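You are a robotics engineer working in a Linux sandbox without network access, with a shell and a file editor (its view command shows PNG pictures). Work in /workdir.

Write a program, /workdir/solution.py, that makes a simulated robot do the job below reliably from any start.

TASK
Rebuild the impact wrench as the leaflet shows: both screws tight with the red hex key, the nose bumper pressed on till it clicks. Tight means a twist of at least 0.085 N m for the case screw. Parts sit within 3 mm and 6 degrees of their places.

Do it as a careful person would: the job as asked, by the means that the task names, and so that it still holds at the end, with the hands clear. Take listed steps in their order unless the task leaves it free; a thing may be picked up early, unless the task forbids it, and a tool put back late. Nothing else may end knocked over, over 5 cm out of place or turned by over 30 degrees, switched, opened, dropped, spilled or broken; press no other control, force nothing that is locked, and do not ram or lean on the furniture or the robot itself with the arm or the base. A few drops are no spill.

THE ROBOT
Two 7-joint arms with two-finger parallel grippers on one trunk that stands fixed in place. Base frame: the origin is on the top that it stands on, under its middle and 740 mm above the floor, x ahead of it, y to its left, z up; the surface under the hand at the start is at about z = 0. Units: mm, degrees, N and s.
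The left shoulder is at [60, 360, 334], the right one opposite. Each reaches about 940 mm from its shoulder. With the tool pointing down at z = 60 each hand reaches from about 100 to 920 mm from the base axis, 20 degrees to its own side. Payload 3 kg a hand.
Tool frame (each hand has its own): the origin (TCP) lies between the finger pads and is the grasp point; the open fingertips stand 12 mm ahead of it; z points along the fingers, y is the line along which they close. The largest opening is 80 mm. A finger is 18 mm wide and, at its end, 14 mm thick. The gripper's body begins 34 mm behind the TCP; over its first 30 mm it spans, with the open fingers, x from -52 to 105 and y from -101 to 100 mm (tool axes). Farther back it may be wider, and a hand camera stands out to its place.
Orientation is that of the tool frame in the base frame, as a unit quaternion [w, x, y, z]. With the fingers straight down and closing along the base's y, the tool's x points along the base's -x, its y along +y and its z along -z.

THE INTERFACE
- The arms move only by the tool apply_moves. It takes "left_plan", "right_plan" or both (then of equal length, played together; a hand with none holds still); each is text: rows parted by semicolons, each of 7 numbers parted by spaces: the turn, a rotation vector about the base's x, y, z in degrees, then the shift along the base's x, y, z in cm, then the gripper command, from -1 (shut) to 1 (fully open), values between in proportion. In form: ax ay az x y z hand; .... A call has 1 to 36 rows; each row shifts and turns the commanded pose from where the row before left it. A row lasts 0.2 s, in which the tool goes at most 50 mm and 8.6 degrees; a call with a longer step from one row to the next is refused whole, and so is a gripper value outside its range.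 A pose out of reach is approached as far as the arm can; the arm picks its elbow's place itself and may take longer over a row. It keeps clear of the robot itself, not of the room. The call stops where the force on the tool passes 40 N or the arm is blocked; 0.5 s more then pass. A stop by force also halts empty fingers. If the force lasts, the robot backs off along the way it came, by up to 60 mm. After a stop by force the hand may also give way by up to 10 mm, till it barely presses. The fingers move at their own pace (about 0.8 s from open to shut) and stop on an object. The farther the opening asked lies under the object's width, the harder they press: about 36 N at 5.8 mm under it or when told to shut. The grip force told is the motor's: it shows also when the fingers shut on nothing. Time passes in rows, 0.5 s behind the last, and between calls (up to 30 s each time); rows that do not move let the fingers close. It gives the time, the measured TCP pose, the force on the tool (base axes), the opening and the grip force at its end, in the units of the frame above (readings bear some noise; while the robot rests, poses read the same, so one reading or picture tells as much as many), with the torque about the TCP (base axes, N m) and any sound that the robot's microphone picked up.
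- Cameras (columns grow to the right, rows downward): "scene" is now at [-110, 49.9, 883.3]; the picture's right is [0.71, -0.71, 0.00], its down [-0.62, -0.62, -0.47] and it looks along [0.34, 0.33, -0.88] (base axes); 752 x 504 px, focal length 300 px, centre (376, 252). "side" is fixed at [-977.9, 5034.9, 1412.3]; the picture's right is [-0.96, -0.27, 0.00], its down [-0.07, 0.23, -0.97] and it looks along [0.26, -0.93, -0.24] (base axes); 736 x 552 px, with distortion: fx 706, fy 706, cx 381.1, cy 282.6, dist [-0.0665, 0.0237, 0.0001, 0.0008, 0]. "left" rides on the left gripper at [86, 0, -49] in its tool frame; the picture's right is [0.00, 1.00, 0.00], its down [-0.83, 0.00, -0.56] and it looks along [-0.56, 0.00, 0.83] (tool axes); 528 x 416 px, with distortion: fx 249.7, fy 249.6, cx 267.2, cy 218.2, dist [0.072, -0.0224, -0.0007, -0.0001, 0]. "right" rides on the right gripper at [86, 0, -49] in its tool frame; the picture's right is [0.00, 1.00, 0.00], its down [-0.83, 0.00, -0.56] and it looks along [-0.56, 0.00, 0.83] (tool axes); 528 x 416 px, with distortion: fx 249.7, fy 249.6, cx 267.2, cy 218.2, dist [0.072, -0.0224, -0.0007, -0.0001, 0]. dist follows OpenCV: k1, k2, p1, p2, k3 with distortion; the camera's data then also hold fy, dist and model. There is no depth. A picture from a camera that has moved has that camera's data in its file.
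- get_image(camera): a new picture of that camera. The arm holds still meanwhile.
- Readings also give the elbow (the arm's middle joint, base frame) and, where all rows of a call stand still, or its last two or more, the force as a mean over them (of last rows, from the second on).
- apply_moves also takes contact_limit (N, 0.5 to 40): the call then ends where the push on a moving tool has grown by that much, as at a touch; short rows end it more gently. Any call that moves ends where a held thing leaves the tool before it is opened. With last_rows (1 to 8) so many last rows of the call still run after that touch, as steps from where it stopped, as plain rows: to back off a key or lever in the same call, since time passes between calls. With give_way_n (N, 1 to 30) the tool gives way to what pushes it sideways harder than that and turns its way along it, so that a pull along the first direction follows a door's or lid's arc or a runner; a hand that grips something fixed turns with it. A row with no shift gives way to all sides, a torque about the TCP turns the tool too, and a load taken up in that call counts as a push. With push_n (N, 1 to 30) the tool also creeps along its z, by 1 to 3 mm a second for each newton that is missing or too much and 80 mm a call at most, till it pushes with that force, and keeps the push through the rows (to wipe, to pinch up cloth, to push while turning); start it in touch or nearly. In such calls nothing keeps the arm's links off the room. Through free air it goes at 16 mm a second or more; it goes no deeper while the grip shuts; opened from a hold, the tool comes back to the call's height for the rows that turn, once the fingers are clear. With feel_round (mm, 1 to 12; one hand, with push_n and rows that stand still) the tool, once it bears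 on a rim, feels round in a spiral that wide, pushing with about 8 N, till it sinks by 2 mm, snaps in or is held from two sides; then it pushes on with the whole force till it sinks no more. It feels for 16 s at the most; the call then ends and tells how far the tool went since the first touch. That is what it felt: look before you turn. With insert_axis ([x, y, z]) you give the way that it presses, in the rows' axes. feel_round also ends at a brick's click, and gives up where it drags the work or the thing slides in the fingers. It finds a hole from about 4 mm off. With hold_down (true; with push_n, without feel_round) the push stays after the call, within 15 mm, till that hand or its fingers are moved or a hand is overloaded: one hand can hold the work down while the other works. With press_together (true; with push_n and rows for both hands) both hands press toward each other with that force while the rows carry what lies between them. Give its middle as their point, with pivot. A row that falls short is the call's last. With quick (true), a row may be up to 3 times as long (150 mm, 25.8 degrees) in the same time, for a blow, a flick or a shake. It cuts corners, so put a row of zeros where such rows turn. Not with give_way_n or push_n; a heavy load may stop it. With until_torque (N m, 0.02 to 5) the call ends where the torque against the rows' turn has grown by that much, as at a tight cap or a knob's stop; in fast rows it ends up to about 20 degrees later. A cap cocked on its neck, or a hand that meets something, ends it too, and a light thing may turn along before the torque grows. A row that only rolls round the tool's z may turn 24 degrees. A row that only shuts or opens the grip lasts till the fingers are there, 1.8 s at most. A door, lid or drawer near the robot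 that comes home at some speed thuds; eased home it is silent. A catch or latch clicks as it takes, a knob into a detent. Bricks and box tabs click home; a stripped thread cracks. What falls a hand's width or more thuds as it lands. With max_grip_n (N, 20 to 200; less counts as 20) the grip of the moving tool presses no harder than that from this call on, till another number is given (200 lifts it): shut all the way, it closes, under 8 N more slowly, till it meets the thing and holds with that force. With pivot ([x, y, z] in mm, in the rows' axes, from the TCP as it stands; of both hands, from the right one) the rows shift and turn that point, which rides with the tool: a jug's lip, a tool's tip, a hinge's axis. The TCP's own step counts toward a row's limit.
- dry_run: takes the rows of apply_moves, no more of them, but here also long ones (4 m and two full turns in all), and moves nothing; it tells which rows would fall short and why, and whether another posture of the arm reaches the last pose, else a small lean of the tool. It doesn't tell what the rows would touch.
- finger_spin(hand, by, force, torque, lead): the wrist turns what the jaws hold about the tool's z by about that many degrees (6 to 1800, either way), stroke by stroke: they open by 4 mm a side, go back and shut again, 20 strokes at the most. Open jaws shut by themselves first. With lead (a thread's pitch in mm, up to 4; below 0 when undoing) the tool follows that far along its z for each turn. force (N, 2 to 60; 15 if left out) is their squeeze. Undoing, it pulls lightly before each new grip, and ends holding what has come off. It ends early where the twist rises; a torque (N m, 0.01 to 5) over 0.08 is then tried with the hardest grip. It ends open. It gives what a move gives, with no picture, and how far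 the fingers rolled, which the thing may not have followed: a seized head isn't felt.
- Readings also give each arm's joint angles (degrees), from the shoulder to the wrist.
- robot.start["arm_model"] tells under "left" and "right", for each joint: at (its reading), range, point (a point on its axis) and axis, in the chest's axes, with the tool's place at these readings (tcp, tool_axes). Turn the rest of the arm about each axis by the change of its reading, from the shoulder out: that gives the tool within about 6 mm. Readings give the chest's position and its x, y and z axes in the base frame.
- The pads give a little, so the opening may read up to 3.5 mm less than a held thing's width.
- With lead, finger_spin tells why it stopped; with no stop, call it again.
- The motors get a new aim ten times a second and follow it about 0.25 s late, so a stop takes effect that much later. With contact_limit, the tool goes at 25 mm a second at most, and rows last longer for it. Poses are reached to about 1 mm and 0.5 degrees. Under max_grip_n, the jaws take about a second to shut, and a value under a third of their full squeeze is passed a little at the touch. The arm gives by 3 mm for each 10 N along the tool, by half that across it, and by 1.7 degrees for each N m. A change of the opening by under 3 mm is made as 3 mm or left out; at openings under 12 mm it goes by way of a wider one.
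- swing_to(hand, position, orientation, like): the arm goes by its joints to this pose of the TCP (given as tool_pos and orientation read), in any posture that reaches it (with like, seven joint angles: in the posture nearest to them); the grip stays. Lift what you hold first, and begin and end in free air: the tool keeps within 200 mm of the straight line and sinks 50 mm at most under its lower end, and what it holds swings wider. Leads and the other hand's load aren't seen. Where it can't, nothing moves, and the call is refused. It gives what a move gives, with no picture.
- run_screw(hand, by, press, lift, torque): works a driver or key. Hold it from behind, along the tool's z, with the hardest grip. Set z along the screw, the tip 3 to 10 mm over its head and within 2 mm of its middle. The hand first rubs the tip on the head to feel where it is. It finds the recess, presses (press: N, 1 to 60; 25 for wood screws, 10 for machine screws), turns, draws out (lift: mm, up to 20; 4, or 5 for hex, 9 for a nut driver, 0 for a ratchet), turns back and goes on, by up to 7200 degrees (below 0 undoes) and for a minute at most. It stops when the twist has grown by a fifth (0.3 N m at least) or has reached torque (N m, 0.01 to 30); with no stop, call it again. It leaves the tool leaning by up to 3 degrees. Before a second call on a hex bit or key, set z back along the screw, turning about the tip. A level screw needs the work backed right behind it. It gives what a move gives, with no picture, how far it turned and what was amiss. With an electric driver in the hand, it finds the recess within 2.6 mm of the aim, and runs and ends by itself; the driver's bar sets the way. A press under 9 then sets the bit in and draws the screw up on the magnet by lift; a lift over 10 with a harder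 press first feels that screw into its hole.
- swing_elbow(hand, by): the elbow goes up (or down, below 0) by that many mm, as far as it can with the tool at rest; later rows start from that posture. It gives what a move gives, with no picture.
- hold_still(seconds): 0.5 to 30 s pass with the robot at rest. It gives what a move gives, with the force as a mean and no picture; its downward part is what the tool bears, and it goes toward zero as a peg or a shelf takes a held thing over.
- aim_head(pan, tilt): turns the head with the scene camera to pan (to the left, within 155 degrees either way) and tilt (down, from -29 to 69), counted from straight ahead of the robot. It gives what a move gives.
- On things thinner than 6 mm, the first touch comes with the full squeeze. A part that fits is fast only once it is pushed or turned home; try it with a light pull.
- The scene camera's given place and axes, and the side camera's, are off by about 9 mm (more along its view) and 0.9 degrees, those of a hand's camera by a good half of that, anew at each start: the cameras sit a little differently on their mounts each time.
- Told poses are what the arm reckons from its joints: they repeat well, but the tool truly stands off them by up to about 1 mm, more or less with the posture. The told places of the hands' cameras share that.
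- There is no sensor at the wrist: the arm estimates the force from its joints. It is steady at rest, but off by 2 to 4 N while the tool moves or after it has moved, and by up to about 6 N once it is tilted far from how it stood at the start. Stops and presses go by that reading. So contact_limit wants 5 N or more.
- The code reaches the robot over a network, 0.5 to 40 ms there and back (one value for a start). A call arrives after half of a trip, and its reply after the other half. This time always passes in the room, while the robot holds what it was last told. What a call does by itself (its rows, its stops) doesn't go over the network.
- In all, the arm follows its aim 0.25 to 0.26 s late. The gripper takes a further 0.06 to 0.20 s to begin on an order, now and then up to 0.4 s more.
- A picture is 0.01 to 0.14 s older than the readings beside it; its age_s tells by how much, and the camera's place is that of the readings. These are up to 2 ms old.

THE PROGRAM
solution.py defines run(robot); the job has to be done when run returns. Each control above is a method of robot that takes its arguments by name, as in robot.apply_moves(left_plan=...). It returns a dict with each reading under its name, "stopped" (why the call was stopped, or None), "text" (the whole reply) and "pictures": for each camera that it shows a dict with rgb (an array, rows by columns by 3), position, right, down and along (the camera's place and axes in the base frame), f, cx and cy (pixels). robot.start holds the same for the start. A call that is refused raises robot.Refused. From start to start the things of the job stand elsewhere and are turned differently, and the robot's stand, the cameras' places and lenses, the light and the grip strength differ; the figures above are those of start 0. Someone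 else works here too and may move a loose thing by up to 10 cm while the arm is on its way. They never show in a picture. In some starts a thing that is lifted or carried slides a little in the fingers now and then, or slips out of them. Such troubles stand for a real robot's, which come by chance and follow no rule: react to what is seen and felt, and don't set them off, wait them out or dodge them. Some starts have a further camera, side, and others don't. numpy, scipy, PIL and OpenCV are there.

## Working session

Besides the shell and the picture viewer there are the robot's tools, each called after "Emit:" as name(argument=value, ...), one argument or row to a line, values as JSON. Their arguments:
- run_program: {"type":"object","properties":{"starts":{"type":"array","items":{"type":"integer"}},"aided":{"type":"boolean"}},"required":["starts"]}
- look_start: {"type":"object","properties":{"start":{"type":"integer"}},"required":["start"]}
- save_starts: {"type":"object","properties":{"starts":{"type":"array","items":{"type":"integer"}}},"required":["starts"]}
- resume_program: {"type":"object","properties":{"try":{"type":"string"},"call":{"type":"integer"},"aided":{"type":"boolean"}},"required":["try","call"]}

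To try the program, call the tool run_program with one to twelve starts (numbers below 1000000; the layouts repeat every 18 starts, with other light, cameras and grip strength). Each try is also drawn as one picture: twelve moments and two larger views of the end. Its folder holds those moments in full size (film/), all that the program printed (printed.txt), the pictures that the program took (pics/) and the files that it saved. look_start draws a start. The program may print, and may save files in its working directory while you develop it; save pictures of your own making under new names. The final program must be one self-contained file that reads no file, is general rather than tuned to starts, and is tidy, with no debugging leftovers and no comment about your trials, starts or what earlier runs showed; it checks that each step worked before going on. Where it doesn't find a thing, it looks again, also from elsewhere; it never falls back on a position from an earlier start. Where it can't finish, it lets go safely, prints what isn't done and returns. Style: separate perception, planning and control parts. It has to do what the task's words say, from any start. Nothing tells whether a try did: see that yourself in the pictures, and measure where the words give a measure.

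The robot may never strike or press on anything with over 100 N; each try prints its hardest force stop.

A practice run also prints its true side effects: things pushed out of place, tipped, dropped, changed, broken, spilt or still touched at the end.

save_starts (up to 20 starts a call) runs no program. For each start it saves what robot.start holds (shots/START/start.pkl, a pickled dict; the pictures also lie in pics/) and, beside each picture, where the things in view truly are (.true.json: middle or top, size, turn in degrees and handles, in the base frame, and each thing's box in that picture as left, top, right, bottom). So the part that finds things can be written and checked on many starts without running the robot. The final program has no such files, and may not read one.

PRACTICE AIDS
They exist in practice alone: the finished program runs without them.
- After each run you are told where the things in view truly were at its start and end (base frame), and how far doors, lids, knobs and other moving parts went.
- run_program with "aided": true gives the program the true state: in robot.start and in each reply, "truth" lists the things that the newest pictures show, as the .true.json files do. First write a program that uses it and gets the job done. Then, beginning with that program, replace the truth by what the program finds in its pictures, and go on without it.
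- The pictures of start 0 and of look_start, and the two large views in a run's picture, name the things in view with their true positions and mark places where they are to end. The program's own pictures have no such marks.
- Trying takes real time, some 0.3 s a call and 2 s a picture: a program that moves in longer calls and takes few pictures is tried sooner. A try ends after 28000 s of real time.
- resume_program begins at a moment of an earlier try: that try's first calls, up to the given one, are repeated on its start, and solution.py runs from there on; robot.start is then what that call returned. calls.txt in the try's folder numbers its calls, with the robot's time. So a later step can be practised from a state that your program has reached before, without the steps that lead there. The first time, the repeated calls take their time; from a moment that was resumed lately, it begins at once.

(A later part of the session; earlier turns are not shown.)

```bash
cd /workdir; ls; ls src dev; wc -l src/*.py; cat dev/mk.sh
```

```text
dev
m.png
m0.png
m1.png
m2.png
pics
runs
shots
solution.py
src
start0
dev:
bundle.py
cal2.pkl
crop.py
d_plan_old.py
e1.py
e10.py
e11.py
e12.py
e13.py
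e14.py
e2.py
e3.py
e4.py
e5.py
e6.py
e7.py
e8.py
e9.py
kin0.py
lg.sh
lib0.py
mk.sh
mont.py
pre.py
stub.py
t10.py
t11.py
t12.py
t13.py
t14.py
t15.py
t3.py
t4.py
t5.py
t6.py
t7.py
t8.py
t9.py
t_kin.py
t_kin2.py
trace.py
vis.py
x_aided.py

src:
a_head.py
b_parts.py
b_shapes.py
c_vision.py
d_plan.py
e_ctrl.py
f_work.py
   85 src/a_head.py
  101 src/b_parts.py
  125 src/b_shapes.py
  134 src/c_vision.py
  523 src/d_plan.py
  108 src/e_ctrl.py
  151 src/f_work.py
 1227 total
#!/bin/bash
# mk.sh experiment : aided build
cd /workdir; cat src/a_head.py src/b_shapes.py src/b_parts.py src/c_vision.py src/d_plan.py src/e_ctrl.py dev/stub.py src/f_work.py dev/trace.py dev/$1.py > solution.py; python3 -c "import ast;ast.parse(open('solution.py').read())"
```

```bash
cd /workdir; cat src/a_head.py src/b_shapes.py src/b_parts.py
```

```text
"""Rebuild the impact wrench on its jig, following the steps of the leaflet.

Lengths are mm, angles degrees and poses 4 x 4 matrices in the base frame.
The file has five parts: geometry, shapes, perception, planning and control.
"""
from dataclasses import dataclass, field

import cv2
import numpy as np
from scipy import ndimage
from scipy.spatial.transform import Rotation


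class Trouble(Exception):
    """A step did not work out."""


# =============================================================================
# Geometry
# =============================================================================

def pose(xyz=(0, 0, 0), turn=(0, 0, 0)):
    """The pose at xyz, turned by a rotation vector."""
    matrix = np.eye(4)
    matrix[:3, :3] = cv2.Rodrigues(np.radians(np.array(turn, float)))[0]
    matrix[:3, 3] = xyz
    return matrix


def standing(xyz, yaw=0.0):
    """The pose of an upright thing."""
    return pose(xyz, (0, 0, yaw))


def pointing_down(xyz, yaw=0.0):
    """The pose of a tool that points down, its camera looking toward the bearing yaw."""
    return standing(xyz, yaw) @ pose(turn=(0, 180, 0))


def shifted(matrix, by):
    return pose(by) @ matrix


def raised(matrix, by):
    return shifted(matrix, (0, 0, by))


def inverse(matrix):
    return np.linalg.inv(matrix)


def moved(matrix, points):
    return np.asarray(points, float) @ matrix[:3, :3].T + matrix[:3, 3]


def turn_between(start, end):
    """The rotation vector, about the base axes, that takes one pose to another."""
    return Rotation.from_matrix(end[:3, :3] @ start[:3, :3].T).as_rotvec(degrees=True)


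def yaw_of(matrix):
    """The turn about the vertical, for upright things and for tools that point down."""
    return float(np.degrees(np.arctan2(-matrix[0, 1], matrix[1, 1])))


def tilt_of(matrix):
    return float(np.degrees(np.arccos(np.clip(matrix[2, 2], -1, 1))))


def wrapped(angle, period=360.0):
    return (angle + period / 2) % period - period / 2


def length(vector):
    return np.linalg.norm(vector, axis=-1)


def apart(a, b):
    """The level distance between two poses."""
    return float(length(a[:2, 3] - b[:2, 3]))


def heading(angle):
    return np.array([np.cos(np.radians(angle)), np.sin(np.radians(angle)), 0.0])


# =============================================================================
# Shapes
# =============================================================================

SKIN = 0.3


@dataclass
class Tube:
    """An upright cylinder, solid or bored."""
    radius: float
    low: float
    high: float
    bore: float = 0.0
    at: tuple = (0.0, 0.0)

    def blocks(self, points, rays):
        """Whether each ray, from its point to the eye, runs through this solid."""
        with np.errstate(divide="ignore", invalid="ignore"):
            ends = (np.array([[self.low + SKIN], [self.high - SKIN]]) - points[:, 2]) / rays[:, 2]
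        first, last = np.clip(ends.min(0), 0, 1), np.clip(ends.max(0), 0, 1)
        start, run = points[:, :2] - self.at, rays[:, :2]
        closest = np.clip(-(start * run).sum(1) / np.maximum((run * run).sum(1), 1e-9), first, last)
        near, far_a, far_b = (length(start + run * t[:, None]) for t in (closest, first, last))
        return (last > first) & (near < self.radius - SKIN) & (np.maximum(far_a, far_b) > self.bore + SKIN * (self.bore > 0))

    def corners(self):
        ring = circle(self.radius, 0, self.at, count=20)[0]
        return np.r_[ring + (0, 0, self.low), ring + (0, 0, self.high)]

    def column(self, where):
        x, y, top = moved(where, (*self.at, self.high))
        return x, y, 0, 0, 0, self.radius, top


@dataclass
class Prism:
    """An upright convex prism; its outline runs counterclockwise."""
    outline: np.ndarray
    low: float
    high: float

    def blocks(self, points, rays):
        sides = np.roll(self.outline, -1, 0) - self.outline
        normals = np.c_[sides[:, 1], -sides[:, 0], np.zeros(len(sides))] / length(sides)[:, None]
        limits = np.r_[(normals[:, :2] * self.outline).sum(1), self.high, -self.low] - SKIN
        normals = np.r_[normals, [[0, 0, 1], [0, 0, -1]]]
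        rate = rays @ normals.T
        rate[np.abs(rate) < 1e-9] = 1e-9
        cross = (limits - points @ normals.T) / rate
        return np.where(rate < 0, cross, 0).max(1) < np.where(rate > 0, cross, 1).min(1)

    def corners(self):
        return np.concatenate([np.c_[self.outline, np.full(len(self.outline), z)] for z in (self.low, self.high)])

    def column(self, where):
        low, high = self.outline.min(0), self.outline.max(0)
        x, y, top = moved(where, (*(low + high) / 2, self.high))
        return x, y, yaw_of(where), *(high - low) / 2, 0, top


def rectangle(half_x, half_y, at=(0, 0)):
    return np.array([(1, -1), (1, 1), (-1, 1), (-1, -1)]) * (half_x, half_y) + np.array(at, float)


def circle(radius, z, at=(0, 0), arc=(0, 360), count=None):
    """Points and tangents along a level circle."""
    count = count or int(np.clip(np.radians(arc[1] - arc[0]) * radius / 1.2, 6, 90))
    angles = np.radians(arc[0] + (np.arange(count) + 0.5) / count * (arc[1] - arc[0]))
    c, s, o = np.cos(angles), np.sin(angles), np.zeros(count)
    return np.c_[at[0] + radius * c, at[1] + radius * s, o + z], np.c_[-s, c, o]


def line(start, end, count=None):
    """Points and tangents along a straight edge, short of its ends."""
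    start, run = np.array(start, float), np.subtract(end, start)
    count = count or int(np.clip(length(run) / 1.3, 2, 40))
    shares = (np.arange(count) + 0.8) / (count + 0.6)
    return start + shares[:, None] * run, np.tile(run / length(run), (count, 1))


def border(outline, z):
    return [line((*a, z), (*b, z)) for a, b in zip(outline, np.roll(outline, -1, 0))]


def uprights(outline, low, high):
    return [line((*corner, low), (*corner, high)) for corner in outline]


class Shape:
    """Solids that hide things, the edges that show in a picture, and the tubes whose flanks show."""

    def __init__(self, solids, edges, flanks=()):
        self.solids, self.curves, self.flanks = list(solids), list(edges), list(flanks)
        self.corners = np.concatenate([solid.corners() for solid in self.solids])

    def columns(self, where):
        """Upright columns that cover the shape at this pose."""
        if tilt_of(where) < 10:
            return [solid.column(where) for solid in self.solids]
        corners = moved(where, self.corners)
        middle = corners[:, :2].mean(0)
        return [(*middle, 0, 0, 0, length(corners[:, :2] - middle).max(), corners[:, 2].max())]

    def hides(self, points, eye):
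        hidden = np.zeros(len(points), bool)
        for solid in self.solids:
            hidden |= solid.blocks(points, eye - points)
        return hidden

    def edges(self, eye):
        """The points and tangents of the edges that can be seen from the eye, and which edge each is on."""
        curves = list(self.curves)
        for tube in self.flanks:
            toward = eye[:2] - tube.at
            spread = np.degrees(np.arccos(min(1.0, tube.radius / max(length(toward), 1e-6))))
            for side in (spread, -spread):
                foot = tube.at + tube.radius * heading(np.degrees(np.arctan2(toward[1], toward[0])) + side)[:2]
                curves.append(line((*foot, tube.low), (*foot, tube.high)))
        points, tangents = (np.concatenate(column) for column in zip(*curves))
        owners = np.repeat(np.arange(len(curves)), [len(curve[0]) for curve in curves])
        seen = ~self.hides(points, eye)
        return points[seen], tangents[seen], owners[seen]


def turned(*tubes, rims=(), flanks=()):
    """A shape made of tubes, with level circles (radius, z) as its edges."""
    return Shape(tubes, [circle(radius, z) for radius, z in rims], [tubes[index] for index in flanks])


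def hammer_shape():
    body = Tube(25.8, 0, 20, 7.4)
    solids, edges = [body], [circle(25.6, 19.6), circle(7.4, 19.4), circle(25.8, 0.3)]
    for side in (0, 180):
        lug = np.array([14 * heading(side - 23.5)] + [25.3 * heading(side + a) for a in np.linspace(-23.5, 23.5, 5)]
                       + [14 * heading(side + 23.5)])[:, :2]
        solids.append(Prism(lug, 20, 27))
        edges += border(lug, 26.9)
    return Shape(solids, edges, [body])


def anvil_shape():
    wings, square = rectangle(5.5, 23.6), rectangle(6.3, 6.3)
    collar, shaft = Tube(11, 0, 7.3), Tube(9.25, 7.3, 35.3)
    edges = border(wings, 7.3) + border(wings, 0.2) + border(square, 48.2) + uprights(square, 35.3, 48)
    return Shape([Prism(wings, 0, 7.3), Prism(square, 35.3, 49), collar, shaft],
                 edges + [circle(11, 0.2), circle(9.25, 35.3)], [shaft])


def case_shape():
    body, nose = Tube(31, 0, 79), Tube(16, 79, 91, 10)
    solids, edges = [body, nose], [circle(31, 78.5), circle(16, 90.6), circle(10, 90.4)]
    for side in (1, -1):
        at = (41 * side, 0)
        solids += [Tube(7.5, 0, 57, at=at), Prism(rectangle(6, 7.5, (35 * side, 0)), 0, 57)]
        edges += [circle(7.5, 56.7, at, (-90 * side, 180 - 90 * side)), circle(3.4, 56.6, at)]
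        edges += [line((31 * side, y, 56.7), (41 * side, y, 56.7)) for y in (7.5, -7.5)]
    return Shape(solids, edges, [body])


def key_shape():
    handle, shank = rectangle(39, 7.5), Tube(2.7, 0, 101)
    return Shape([Prism(handle, 101, 116), shank], border(handle, 114), [shank])


def plate_shape():
    """The motor's plate with its three pins and two screw holes; its top is at z = 0."""
    middle, ear = 33.8, 8.8
    spread = np.degrees(np.arccos((middle - ear) / HOLE_RADIUS))
    pins = [Tube(2.4, 0, 12, at=PIN_RADIUS * heading(angle)[:2]) for angle in PIN_BEARINGS]
    solids, edges = [Tube(5.2, 0, 10), Tube(middle, -8, 0)] + pins, []
    for side in (90, 270):
        hole = HOLE_RADIUS * heading(side)
        solids.append(Tube(ear, -8, 0, 3.7, hole[:2]))
        edges += [circle(middle, -0.2, arc=(side + spread, side + 180 - spread)), circle(3.75, 0, hole[:2]),
                  circle(ear, -0.2, hole[:2], (side - spread, side + spread))]
        edges += [line(middle * heading(angle) - (0, 0, 0.2), hole + ear * heading(angle) - (0, 0, 0.2))
                  for angle in (side - spread, side + spread)]
    return Shape(solids, edges)


PIN_RADIUS, PIN_BEARINGS, HOLE_RADIUS, PLATE_HEIGHT = 13.5, (0, 120, 240), 41.0, 70.0
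PLATE = plate_shape()
JIG = Shape([Prism(rectangle(110, 60, (60, 0)), -70, -58), Tube(32, -58, -8), Prism(rectangle(56, 18, (78, 0)), -58, -21),
             Prism(rectangle(13, 8, (55, 0)), -58, -13), Prism(rectangle(13, 30, (145.5, 0)), -58, -8),
             Prism(rectangle(3, 23, (103, 0)), -58, -16), Prism(rectangle(3, 45, (103, 0)), -58, -52)], [])
RACK = Shape([Prism(rectangle(18, 85, (0, 60)), 0, 46), Prism(rectangle(12, 107, (0, 60)), 0, 6)], [])


@dataclass(eq=False)
class Kind:
    """A kind of loose part. Its frame is at the middle of its foot."""
    name: str
    shape: Shape
    width: float            # across the place where it is gripped
    floor: float            # how far above its foot the fingertips stay
    period: float = 0       # the turn after which it looks the same; 0 if it is round
    level: float = 0        # the height of its foot where it waits
    turns: tuple = ()
    slide: float = 0

    def __post_init__(self):
        self.height = self.shape.corners[:, 2].max()
        self.reach = length(self.shape.corners[:, :2]).max()
        self.opening, self.release = self.width + 16, self.width + 8
        self.lift = 55 if self.level == 4 else 15
        self.close_look = max(40, self.height + 12 - self.floor)
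        self.hovers = (max(120 - self.floor - self.level, self.close_look + 25), self.close_look + 25, self.close_look)


GEAR = Kind("planet gear", turned(Tube(8.4, 0, 10, 2.7), rims=[(2.7, 9.6), (7.3, 10)]), 16.3, 1.5)
SPINDLE = Kind("ring gear spindle", turned(Tube(27, 0, 16.5), Tube(7, 16.5, 61), Tube(4, 61, 68), flanks=[1],
                                           rims=[(26.9, 16), (26.9, 0.2), (7, 60.5), (2.9, 68)]), 13.9, 36)
SEAT = Kind("spring seat", turned(Tube(18, 0, 3.2), Tube(10.7, 3.2, 12.5, 7.3),
                                  rims=[(17.9, 3), (10.3, 12.3), (7.35, 12)]), 21.4, 6.5)
SPRING = Kind("hammer spring", turned(Tube(16.5, 0, 22, 12.5), rims=[(16.5, 20), (12.5, 20), (16.5, 1.5)]), 33, 8)
HAMMER = Kind("striking hammer", hammer_shape(), 52, 3, 180)
ANVIL = Kind("square drive anvil", anvil_shape(), 18.4, 14, 180)
WASHER = Kind("thrust washer", turned(Tube(18, 0, 3, 10), rims=[(18, 2.8), (10, 2.8)]), 36, -2, level=12)
CASE = Kind("hammer case", case_shape(), 32, 80.5, 180)
SCREW = Kind("case screw", turned(Tube(5, 66, 72), Tube(3, 0, 66), rims=[(5, 71.6), (5, 66.2)], flanks=[0, 1]),
             10, 63, level=4, slide=3)
KEY = Kind("red hex key", key_shape(), 15, 98, 180, level=4, turns=(0, 180))
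BUMPER = Kind("nose bumper", turned(Tube(21.5, 0, 12.5, 16.3), rims=[(21.3, 12), (16.3, 12.2), (21.3, 0.5)]), 43, 1.5)
```

```bash
cd /workdir; cat src/c_vision.py src/e_ctrl.py
```

```text
# =============================================================================
# Perception
# =============================================================================

class View:
    """One picture, with its lens and the told place of its camera."""

    def __init__(self, picture, tool=None, gap=None):
        self.rgb = np.asarray(picture["rgb"], np.float32)
        axes = np.array([picture["right"], picture["down"], picture["along"]], float).T
        self.told = pose(picture["position"], Rotation.from_matrix(axes).as_rotvec(degrees=True))
        self.camera = self.told
        self.focal = np.array([picture["f"], picture.get("fy", picture["f"])], float)
        self.centre = np.array([picture["cx"], picture["cy"]], float)
        self.dist = np.array(picture.get("dist", np.zeros(5)), float)
        self.tool, self.gap = tool, gap
        self.size = np.array(self.rgb.shape[1::-1])
        slopes = [ndimage.gaussian_filter(self.rgb, (0.8, 0.8, 0), order=order) for order in ((0, 1, 0), (1, 0, 0))]
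        self.slopes = np.concatenate(slopes, 2)

    def pixels(self, points):
        """Where points, given in the camera's frame, show in the picture."""
        depth = np.maximum(points[..., 2], 1.0)
        x, y = points[..., 0] / depth, points[..., 1] / depth
        k1, k2, p1, p2, k3 = self.dist
        r2 = np.minimum(x * x + y * y, 2.5)
        swell = 1 + r2 * (k1 + r2 * (k2 + r2 * k3))
        bent = [x * swell + 2 * p1 * x * y + p2 * (r2 + 2 * x * x), y * swell + p1 * (r2 + 2 * y * y) + 2 * p2 * x * y]
        return np.stack(bent, -1) * self.focal + self.centre

    def project(self, points):
        return self.pixels(moved(inverse(self.camera), points))

    def inside(self, pixels, margin=4):
        return np.all((pixels >= margin) & (pixels < self.size - margin), -1)

    def on_level(self, pixels, z):
        """The points at height z that show at these pixels."""
        lens = np.array([[self.focal[0], 0, self.centre[0]], [0, self.focal[1], self.centre[1]], [0, 0, 1]])
        flat = cv2.undistortPoints(np.array(pixels, float).reshape(-1, 1, 2), lens, self.dist)[:, 0]
        rays = np.c_[flat, np.ones(len(flat))] @ self.camera[:3, :3].T
        eye = self.camera[:3, 3]
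        return eye + rays * ((z - eye[2]) / np.minimum(rays[:, 2], -1e-3))[:, None]

    def contrast(self, pixels, normals):
        """How fast the colour changes across edges at these pixels."""
        slopes = sample(self.slopes, pixels)
        return length(slopes[..., :3] * normals[..., :1] + slopes[..., 3:] * normals[..., 1:])


def sample(image, pixels):
    """The picture's values at pixels that need not be whole."""
    x = np.clip(pixels[..., 0], 0, image.shape[1] - 1.001)
    y = np.clip(pixels[..., 1], 0, image.shape[0] - 1.001)
    i, j = y.astype(int), x.astype(int)
    u, v = (x - j).astype(np.float32), (y - i).astype(np.float32)
    if image.ndim == 3:
        u, v = u[..., None], v[..., None]
    return (image[i, j] * (1 - u) + image[i, j + 1] * u) * (1 - v) + (image[i + 1, j] * (1 - u) + image[i + 1, j + 1] * u) * v


@dataclass
class Sighting:
    """A shape in a view. place(values) is its pose in the camera's frame; screens may hide it."""
    view: View
    shape: Shape
    place: object
    screens: list = field(default_factory=list)

    def edges(self, values):
        """The visible edge points in the shape's frame, with their pixels, normals and edges."""
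        place = self.place(values)
        points, tangents, owners = self.shape.edges(inverse(place)[:3, 3])
        ahead = moved(place, points)
        pixels = self.view.pixels(ahead)
        run = self.view.pixels(moved(place, points + 0.1 * tangents)) - pixels
        keep = self.view.inside(pixels) & (ahead[:, 2] > 20)
        keep &= length(run) > 0.03 * self.view.focal[0] / np.maximum(ahead[:, 2], 20)
        for screen, where in self.screens:
            into = inverse(where) @ self.view.camera
            keep &= ~screen.hides(moved(into, ahead), into[:3, 3])
        normals = run[keep, ::-1] * (1, -1) / length(run[keep])[:, None]
        return points[keep], pixels[keep], normals, owners[keep]


def nearest_edges(view, pixels, normals, reach):
    """For each pixel, how far along its normal the picture has an edge, and a weight for that edge."""
    steps = np.arange(-reach - 1, reach + 1.01, 0.5)
    across = pixels[:, None] + steps[:, None] * normals[:, None]
    aside = normals[:, None, ::-1] * (0.7, -0.7)
    strength = (view.contrast(across + aside, normals[:, None]) + view.contrast(across - aside, normals[:, None])) / 2
    left, middle, right = strength[:, :-2], strength[:, 1:-1], strength[:, 2:]
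    merit = np.where((middle >= left) & (middle > right), middle, 0) * np.exp(-(steps[1:-1] / reach) ** 2)
    rows, best = np.arange(len(pixels)), merit.argmax(1)
    a, b, c = left[rows, best], middle[rows, best], right[rows, best]
    offsets = steps[1:-1][best] + 0.25 * (a - c) / np.minimum(a - 2 * b + c, -1e-6)
    found = merit[rows, best] > 0
    return np.where(found, offsets, 0), found * b * b / (b * b + 25)


@dataclass
class Fit:
    values: np.ndarray
    spread: np.ndarray
    match: float
    count: int


def fit_edges(sightings, start, sigmas, reaches=(4, 3, 2, 1.5, 1.5), prior=None):
    """Adjust the values till the shapes' edges lie on the pictures' edges, within sigmas of the prior."""
    values = np.array(start, float)
    prior = values.copy() if prior is None else np.array(prior, float)
    stiffness = np.diag(1 / np.square(np.array(sigmas, float)))
    for reach in reaches:
        rows, offsets, weights = [], [], []
        for sighting in sightings:
            points, pixels, normals, _ = sighting.edges(values)
            nudged = [sighting.view.pixels(moved(sighting.place(values + 0.01 * unit), points))
                      for unit in np.eye(len(values))]
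            rows.append((((np.array(nudged) - pixels) * normals).sum(-1) / 0.01).T)
            offset, weight = nearest_edges(sighting.view, pixels, normals, reach)
            offsets.append(offset)
            weights.append(weight)
        rows, offsets, weights = np.concatenate(rows), np.concatenate(offsets), np.concatenate(weights)
        step = np.zeros(len(values))
        for _ in range(4):
            trust = weights / (1 + ((offsets - rows @ step) / (0.35 * reach)) ** 2) / 2.0
            normal = rows.T @ (rows * trust[:, None]) + stiffness
            step = np.linalg.solve(normal, rows.T @ (trust * offsets) + stiffness @ (prior - values))
        values += step
    agree = weights * np.exp(-((offsets - rows @ step) / 1.0) ** 2)
    return Fit(values, np.sqrt(np.diag(np.linalg.inv(normal))), float(agree.mean()) if len(agree) else 0.0, len(agree))


# =============================================================================
# Control
# =============================================================================

class Link:
    """The robot, with its newest readings."""

    def __init__(self, robot):
        self.robot = robot
        self.readings = dict(robot.start)

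    def call(self, name, **arguments):
        reply = getattr(self.robot, name)(**arguments)
        self.readings.update(reply)
        return reply


class Hand:
    """The moves of one arm and its gripper."""

    def __init__(self, link, side):
        self.link, self.side = link, side
        self.kinematics = Kinematics(link.readings["arm_model"][side], link.readings["chest position"])
        self.planner = ArmPlanner(self.kinematics)
        self.opening = self.gap
        self.held = self.grip = None

    def reading(self, name):
        return np.array(self.link.readings[f"{self.side}_{name}"], float)

    @property
    def pose(self):
        w, x, y, z = self.reading("orientation")
        return pose(self.reading("tool_pos"), Rotation.from_quat([x, y, z, w]).as_rotvec(degrees=True))

    @property
    def joints(self):
        return self.reading("joint angles")

    @property
    def gap(self):
        return float(self.reading("finger_gap"))

    @property
    def force(self):
        return self.reading("contact_force")

    def plan(self, rows):
        """The argument that plays rows of (turn, shift) with the present grip."""
        grip = np.clip(self.opening / 40 - 1, -1, 1)
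        text = "; ".join(" ".join(f"{value:.4f}" for value in (*row[:3], *row[3:] / 10, grip)) for row in rows)
        return {f"{self.side}_plan": text}

    def play(self, rows, **options):
        rows = np.array(rows, float).reshape(-1, 6)
        for first in range(0, len(rows), 36):
            reply = self.link.call("apply_moves", **self.plan(rows[first:first + 36]), **options)
            if reply["stopped"]:
                break
        return reply

    def rows_through(self, targets, step):
        rows, start = [], self.pose
        for target in targets:
            way = np.r_[turn_between(start, target), target[:3, 3] - start[:3, 3]]
            count = int(max(1, np.ceil(length(way[:3]) / 8), np.ceil(length(way[3:]) / step)))
            rows += [way / count] * count
            start = target
        return rows

    def glide(self, *targets, step=20.0, **options):
        """Move in straight lines through poses, step mm a row."""
        return self.play(self.rows_through(targets, step), **options)

    def settle(self, target):
        """Take out the error that is left at the end of a move, if it is more than the arm's usual one."""
        for _ in range(2):
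            if length(self.pose[:3, 3] - target[:3, 3]) > 0.8 or length(turn_between(self.pose, target)) > 0.6:
                self.glide(target)

    def can_glide(self, *targets):
        reply = self.link.call("dry_run", **self.plan(self.rows_through(targets, 40)[:36]))
        return "would fall short" not in reply["text"]

    def swing(self, joints, tool=None):
        """Go to a posture joint by joint, in pieces that keep near a straight line."""
        start, end = self.pose, self.kinematics.tool(joints) if tool is None else tool
        half = (self.joints + joints) / 2
        middle, small = self.kinematics.tool(half)[:3, 3], np.abs(joints - self.joints).max() < 20
        if small or (length(middle - (start + end)[:3, 3] / 2) < 130 and middle[2] > min(start[2, 3], end[2, 3]) - 30):
            x, y, z, w = Rotation.from_matrix(end[:3, :3]).as_quat()
            try:
                reply = self.link.call("swing_to", hand=self.side, position=end[:3, 3].tolist(),
                                       orientation=[float(v) for v in (w, x, y, z)], like=[float(q) for q in joints])
                if reply["stopped"]:
                    raise Trouble(f"the {self.side} arm was stopped: {reply['stopped']}")
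                return
            except self.link.robot.Refused as refusal:
                if small:
                    raise Trouble(f"the {self.side} arm cannot go that way: {refusal}") from refusal
        self.swing(half)
        self.swing(joints, tool)

    def set_fingers(self, opening, **options):
        self.opening = opening
        return self.play(np.zeros((2, 6)), **options)
```

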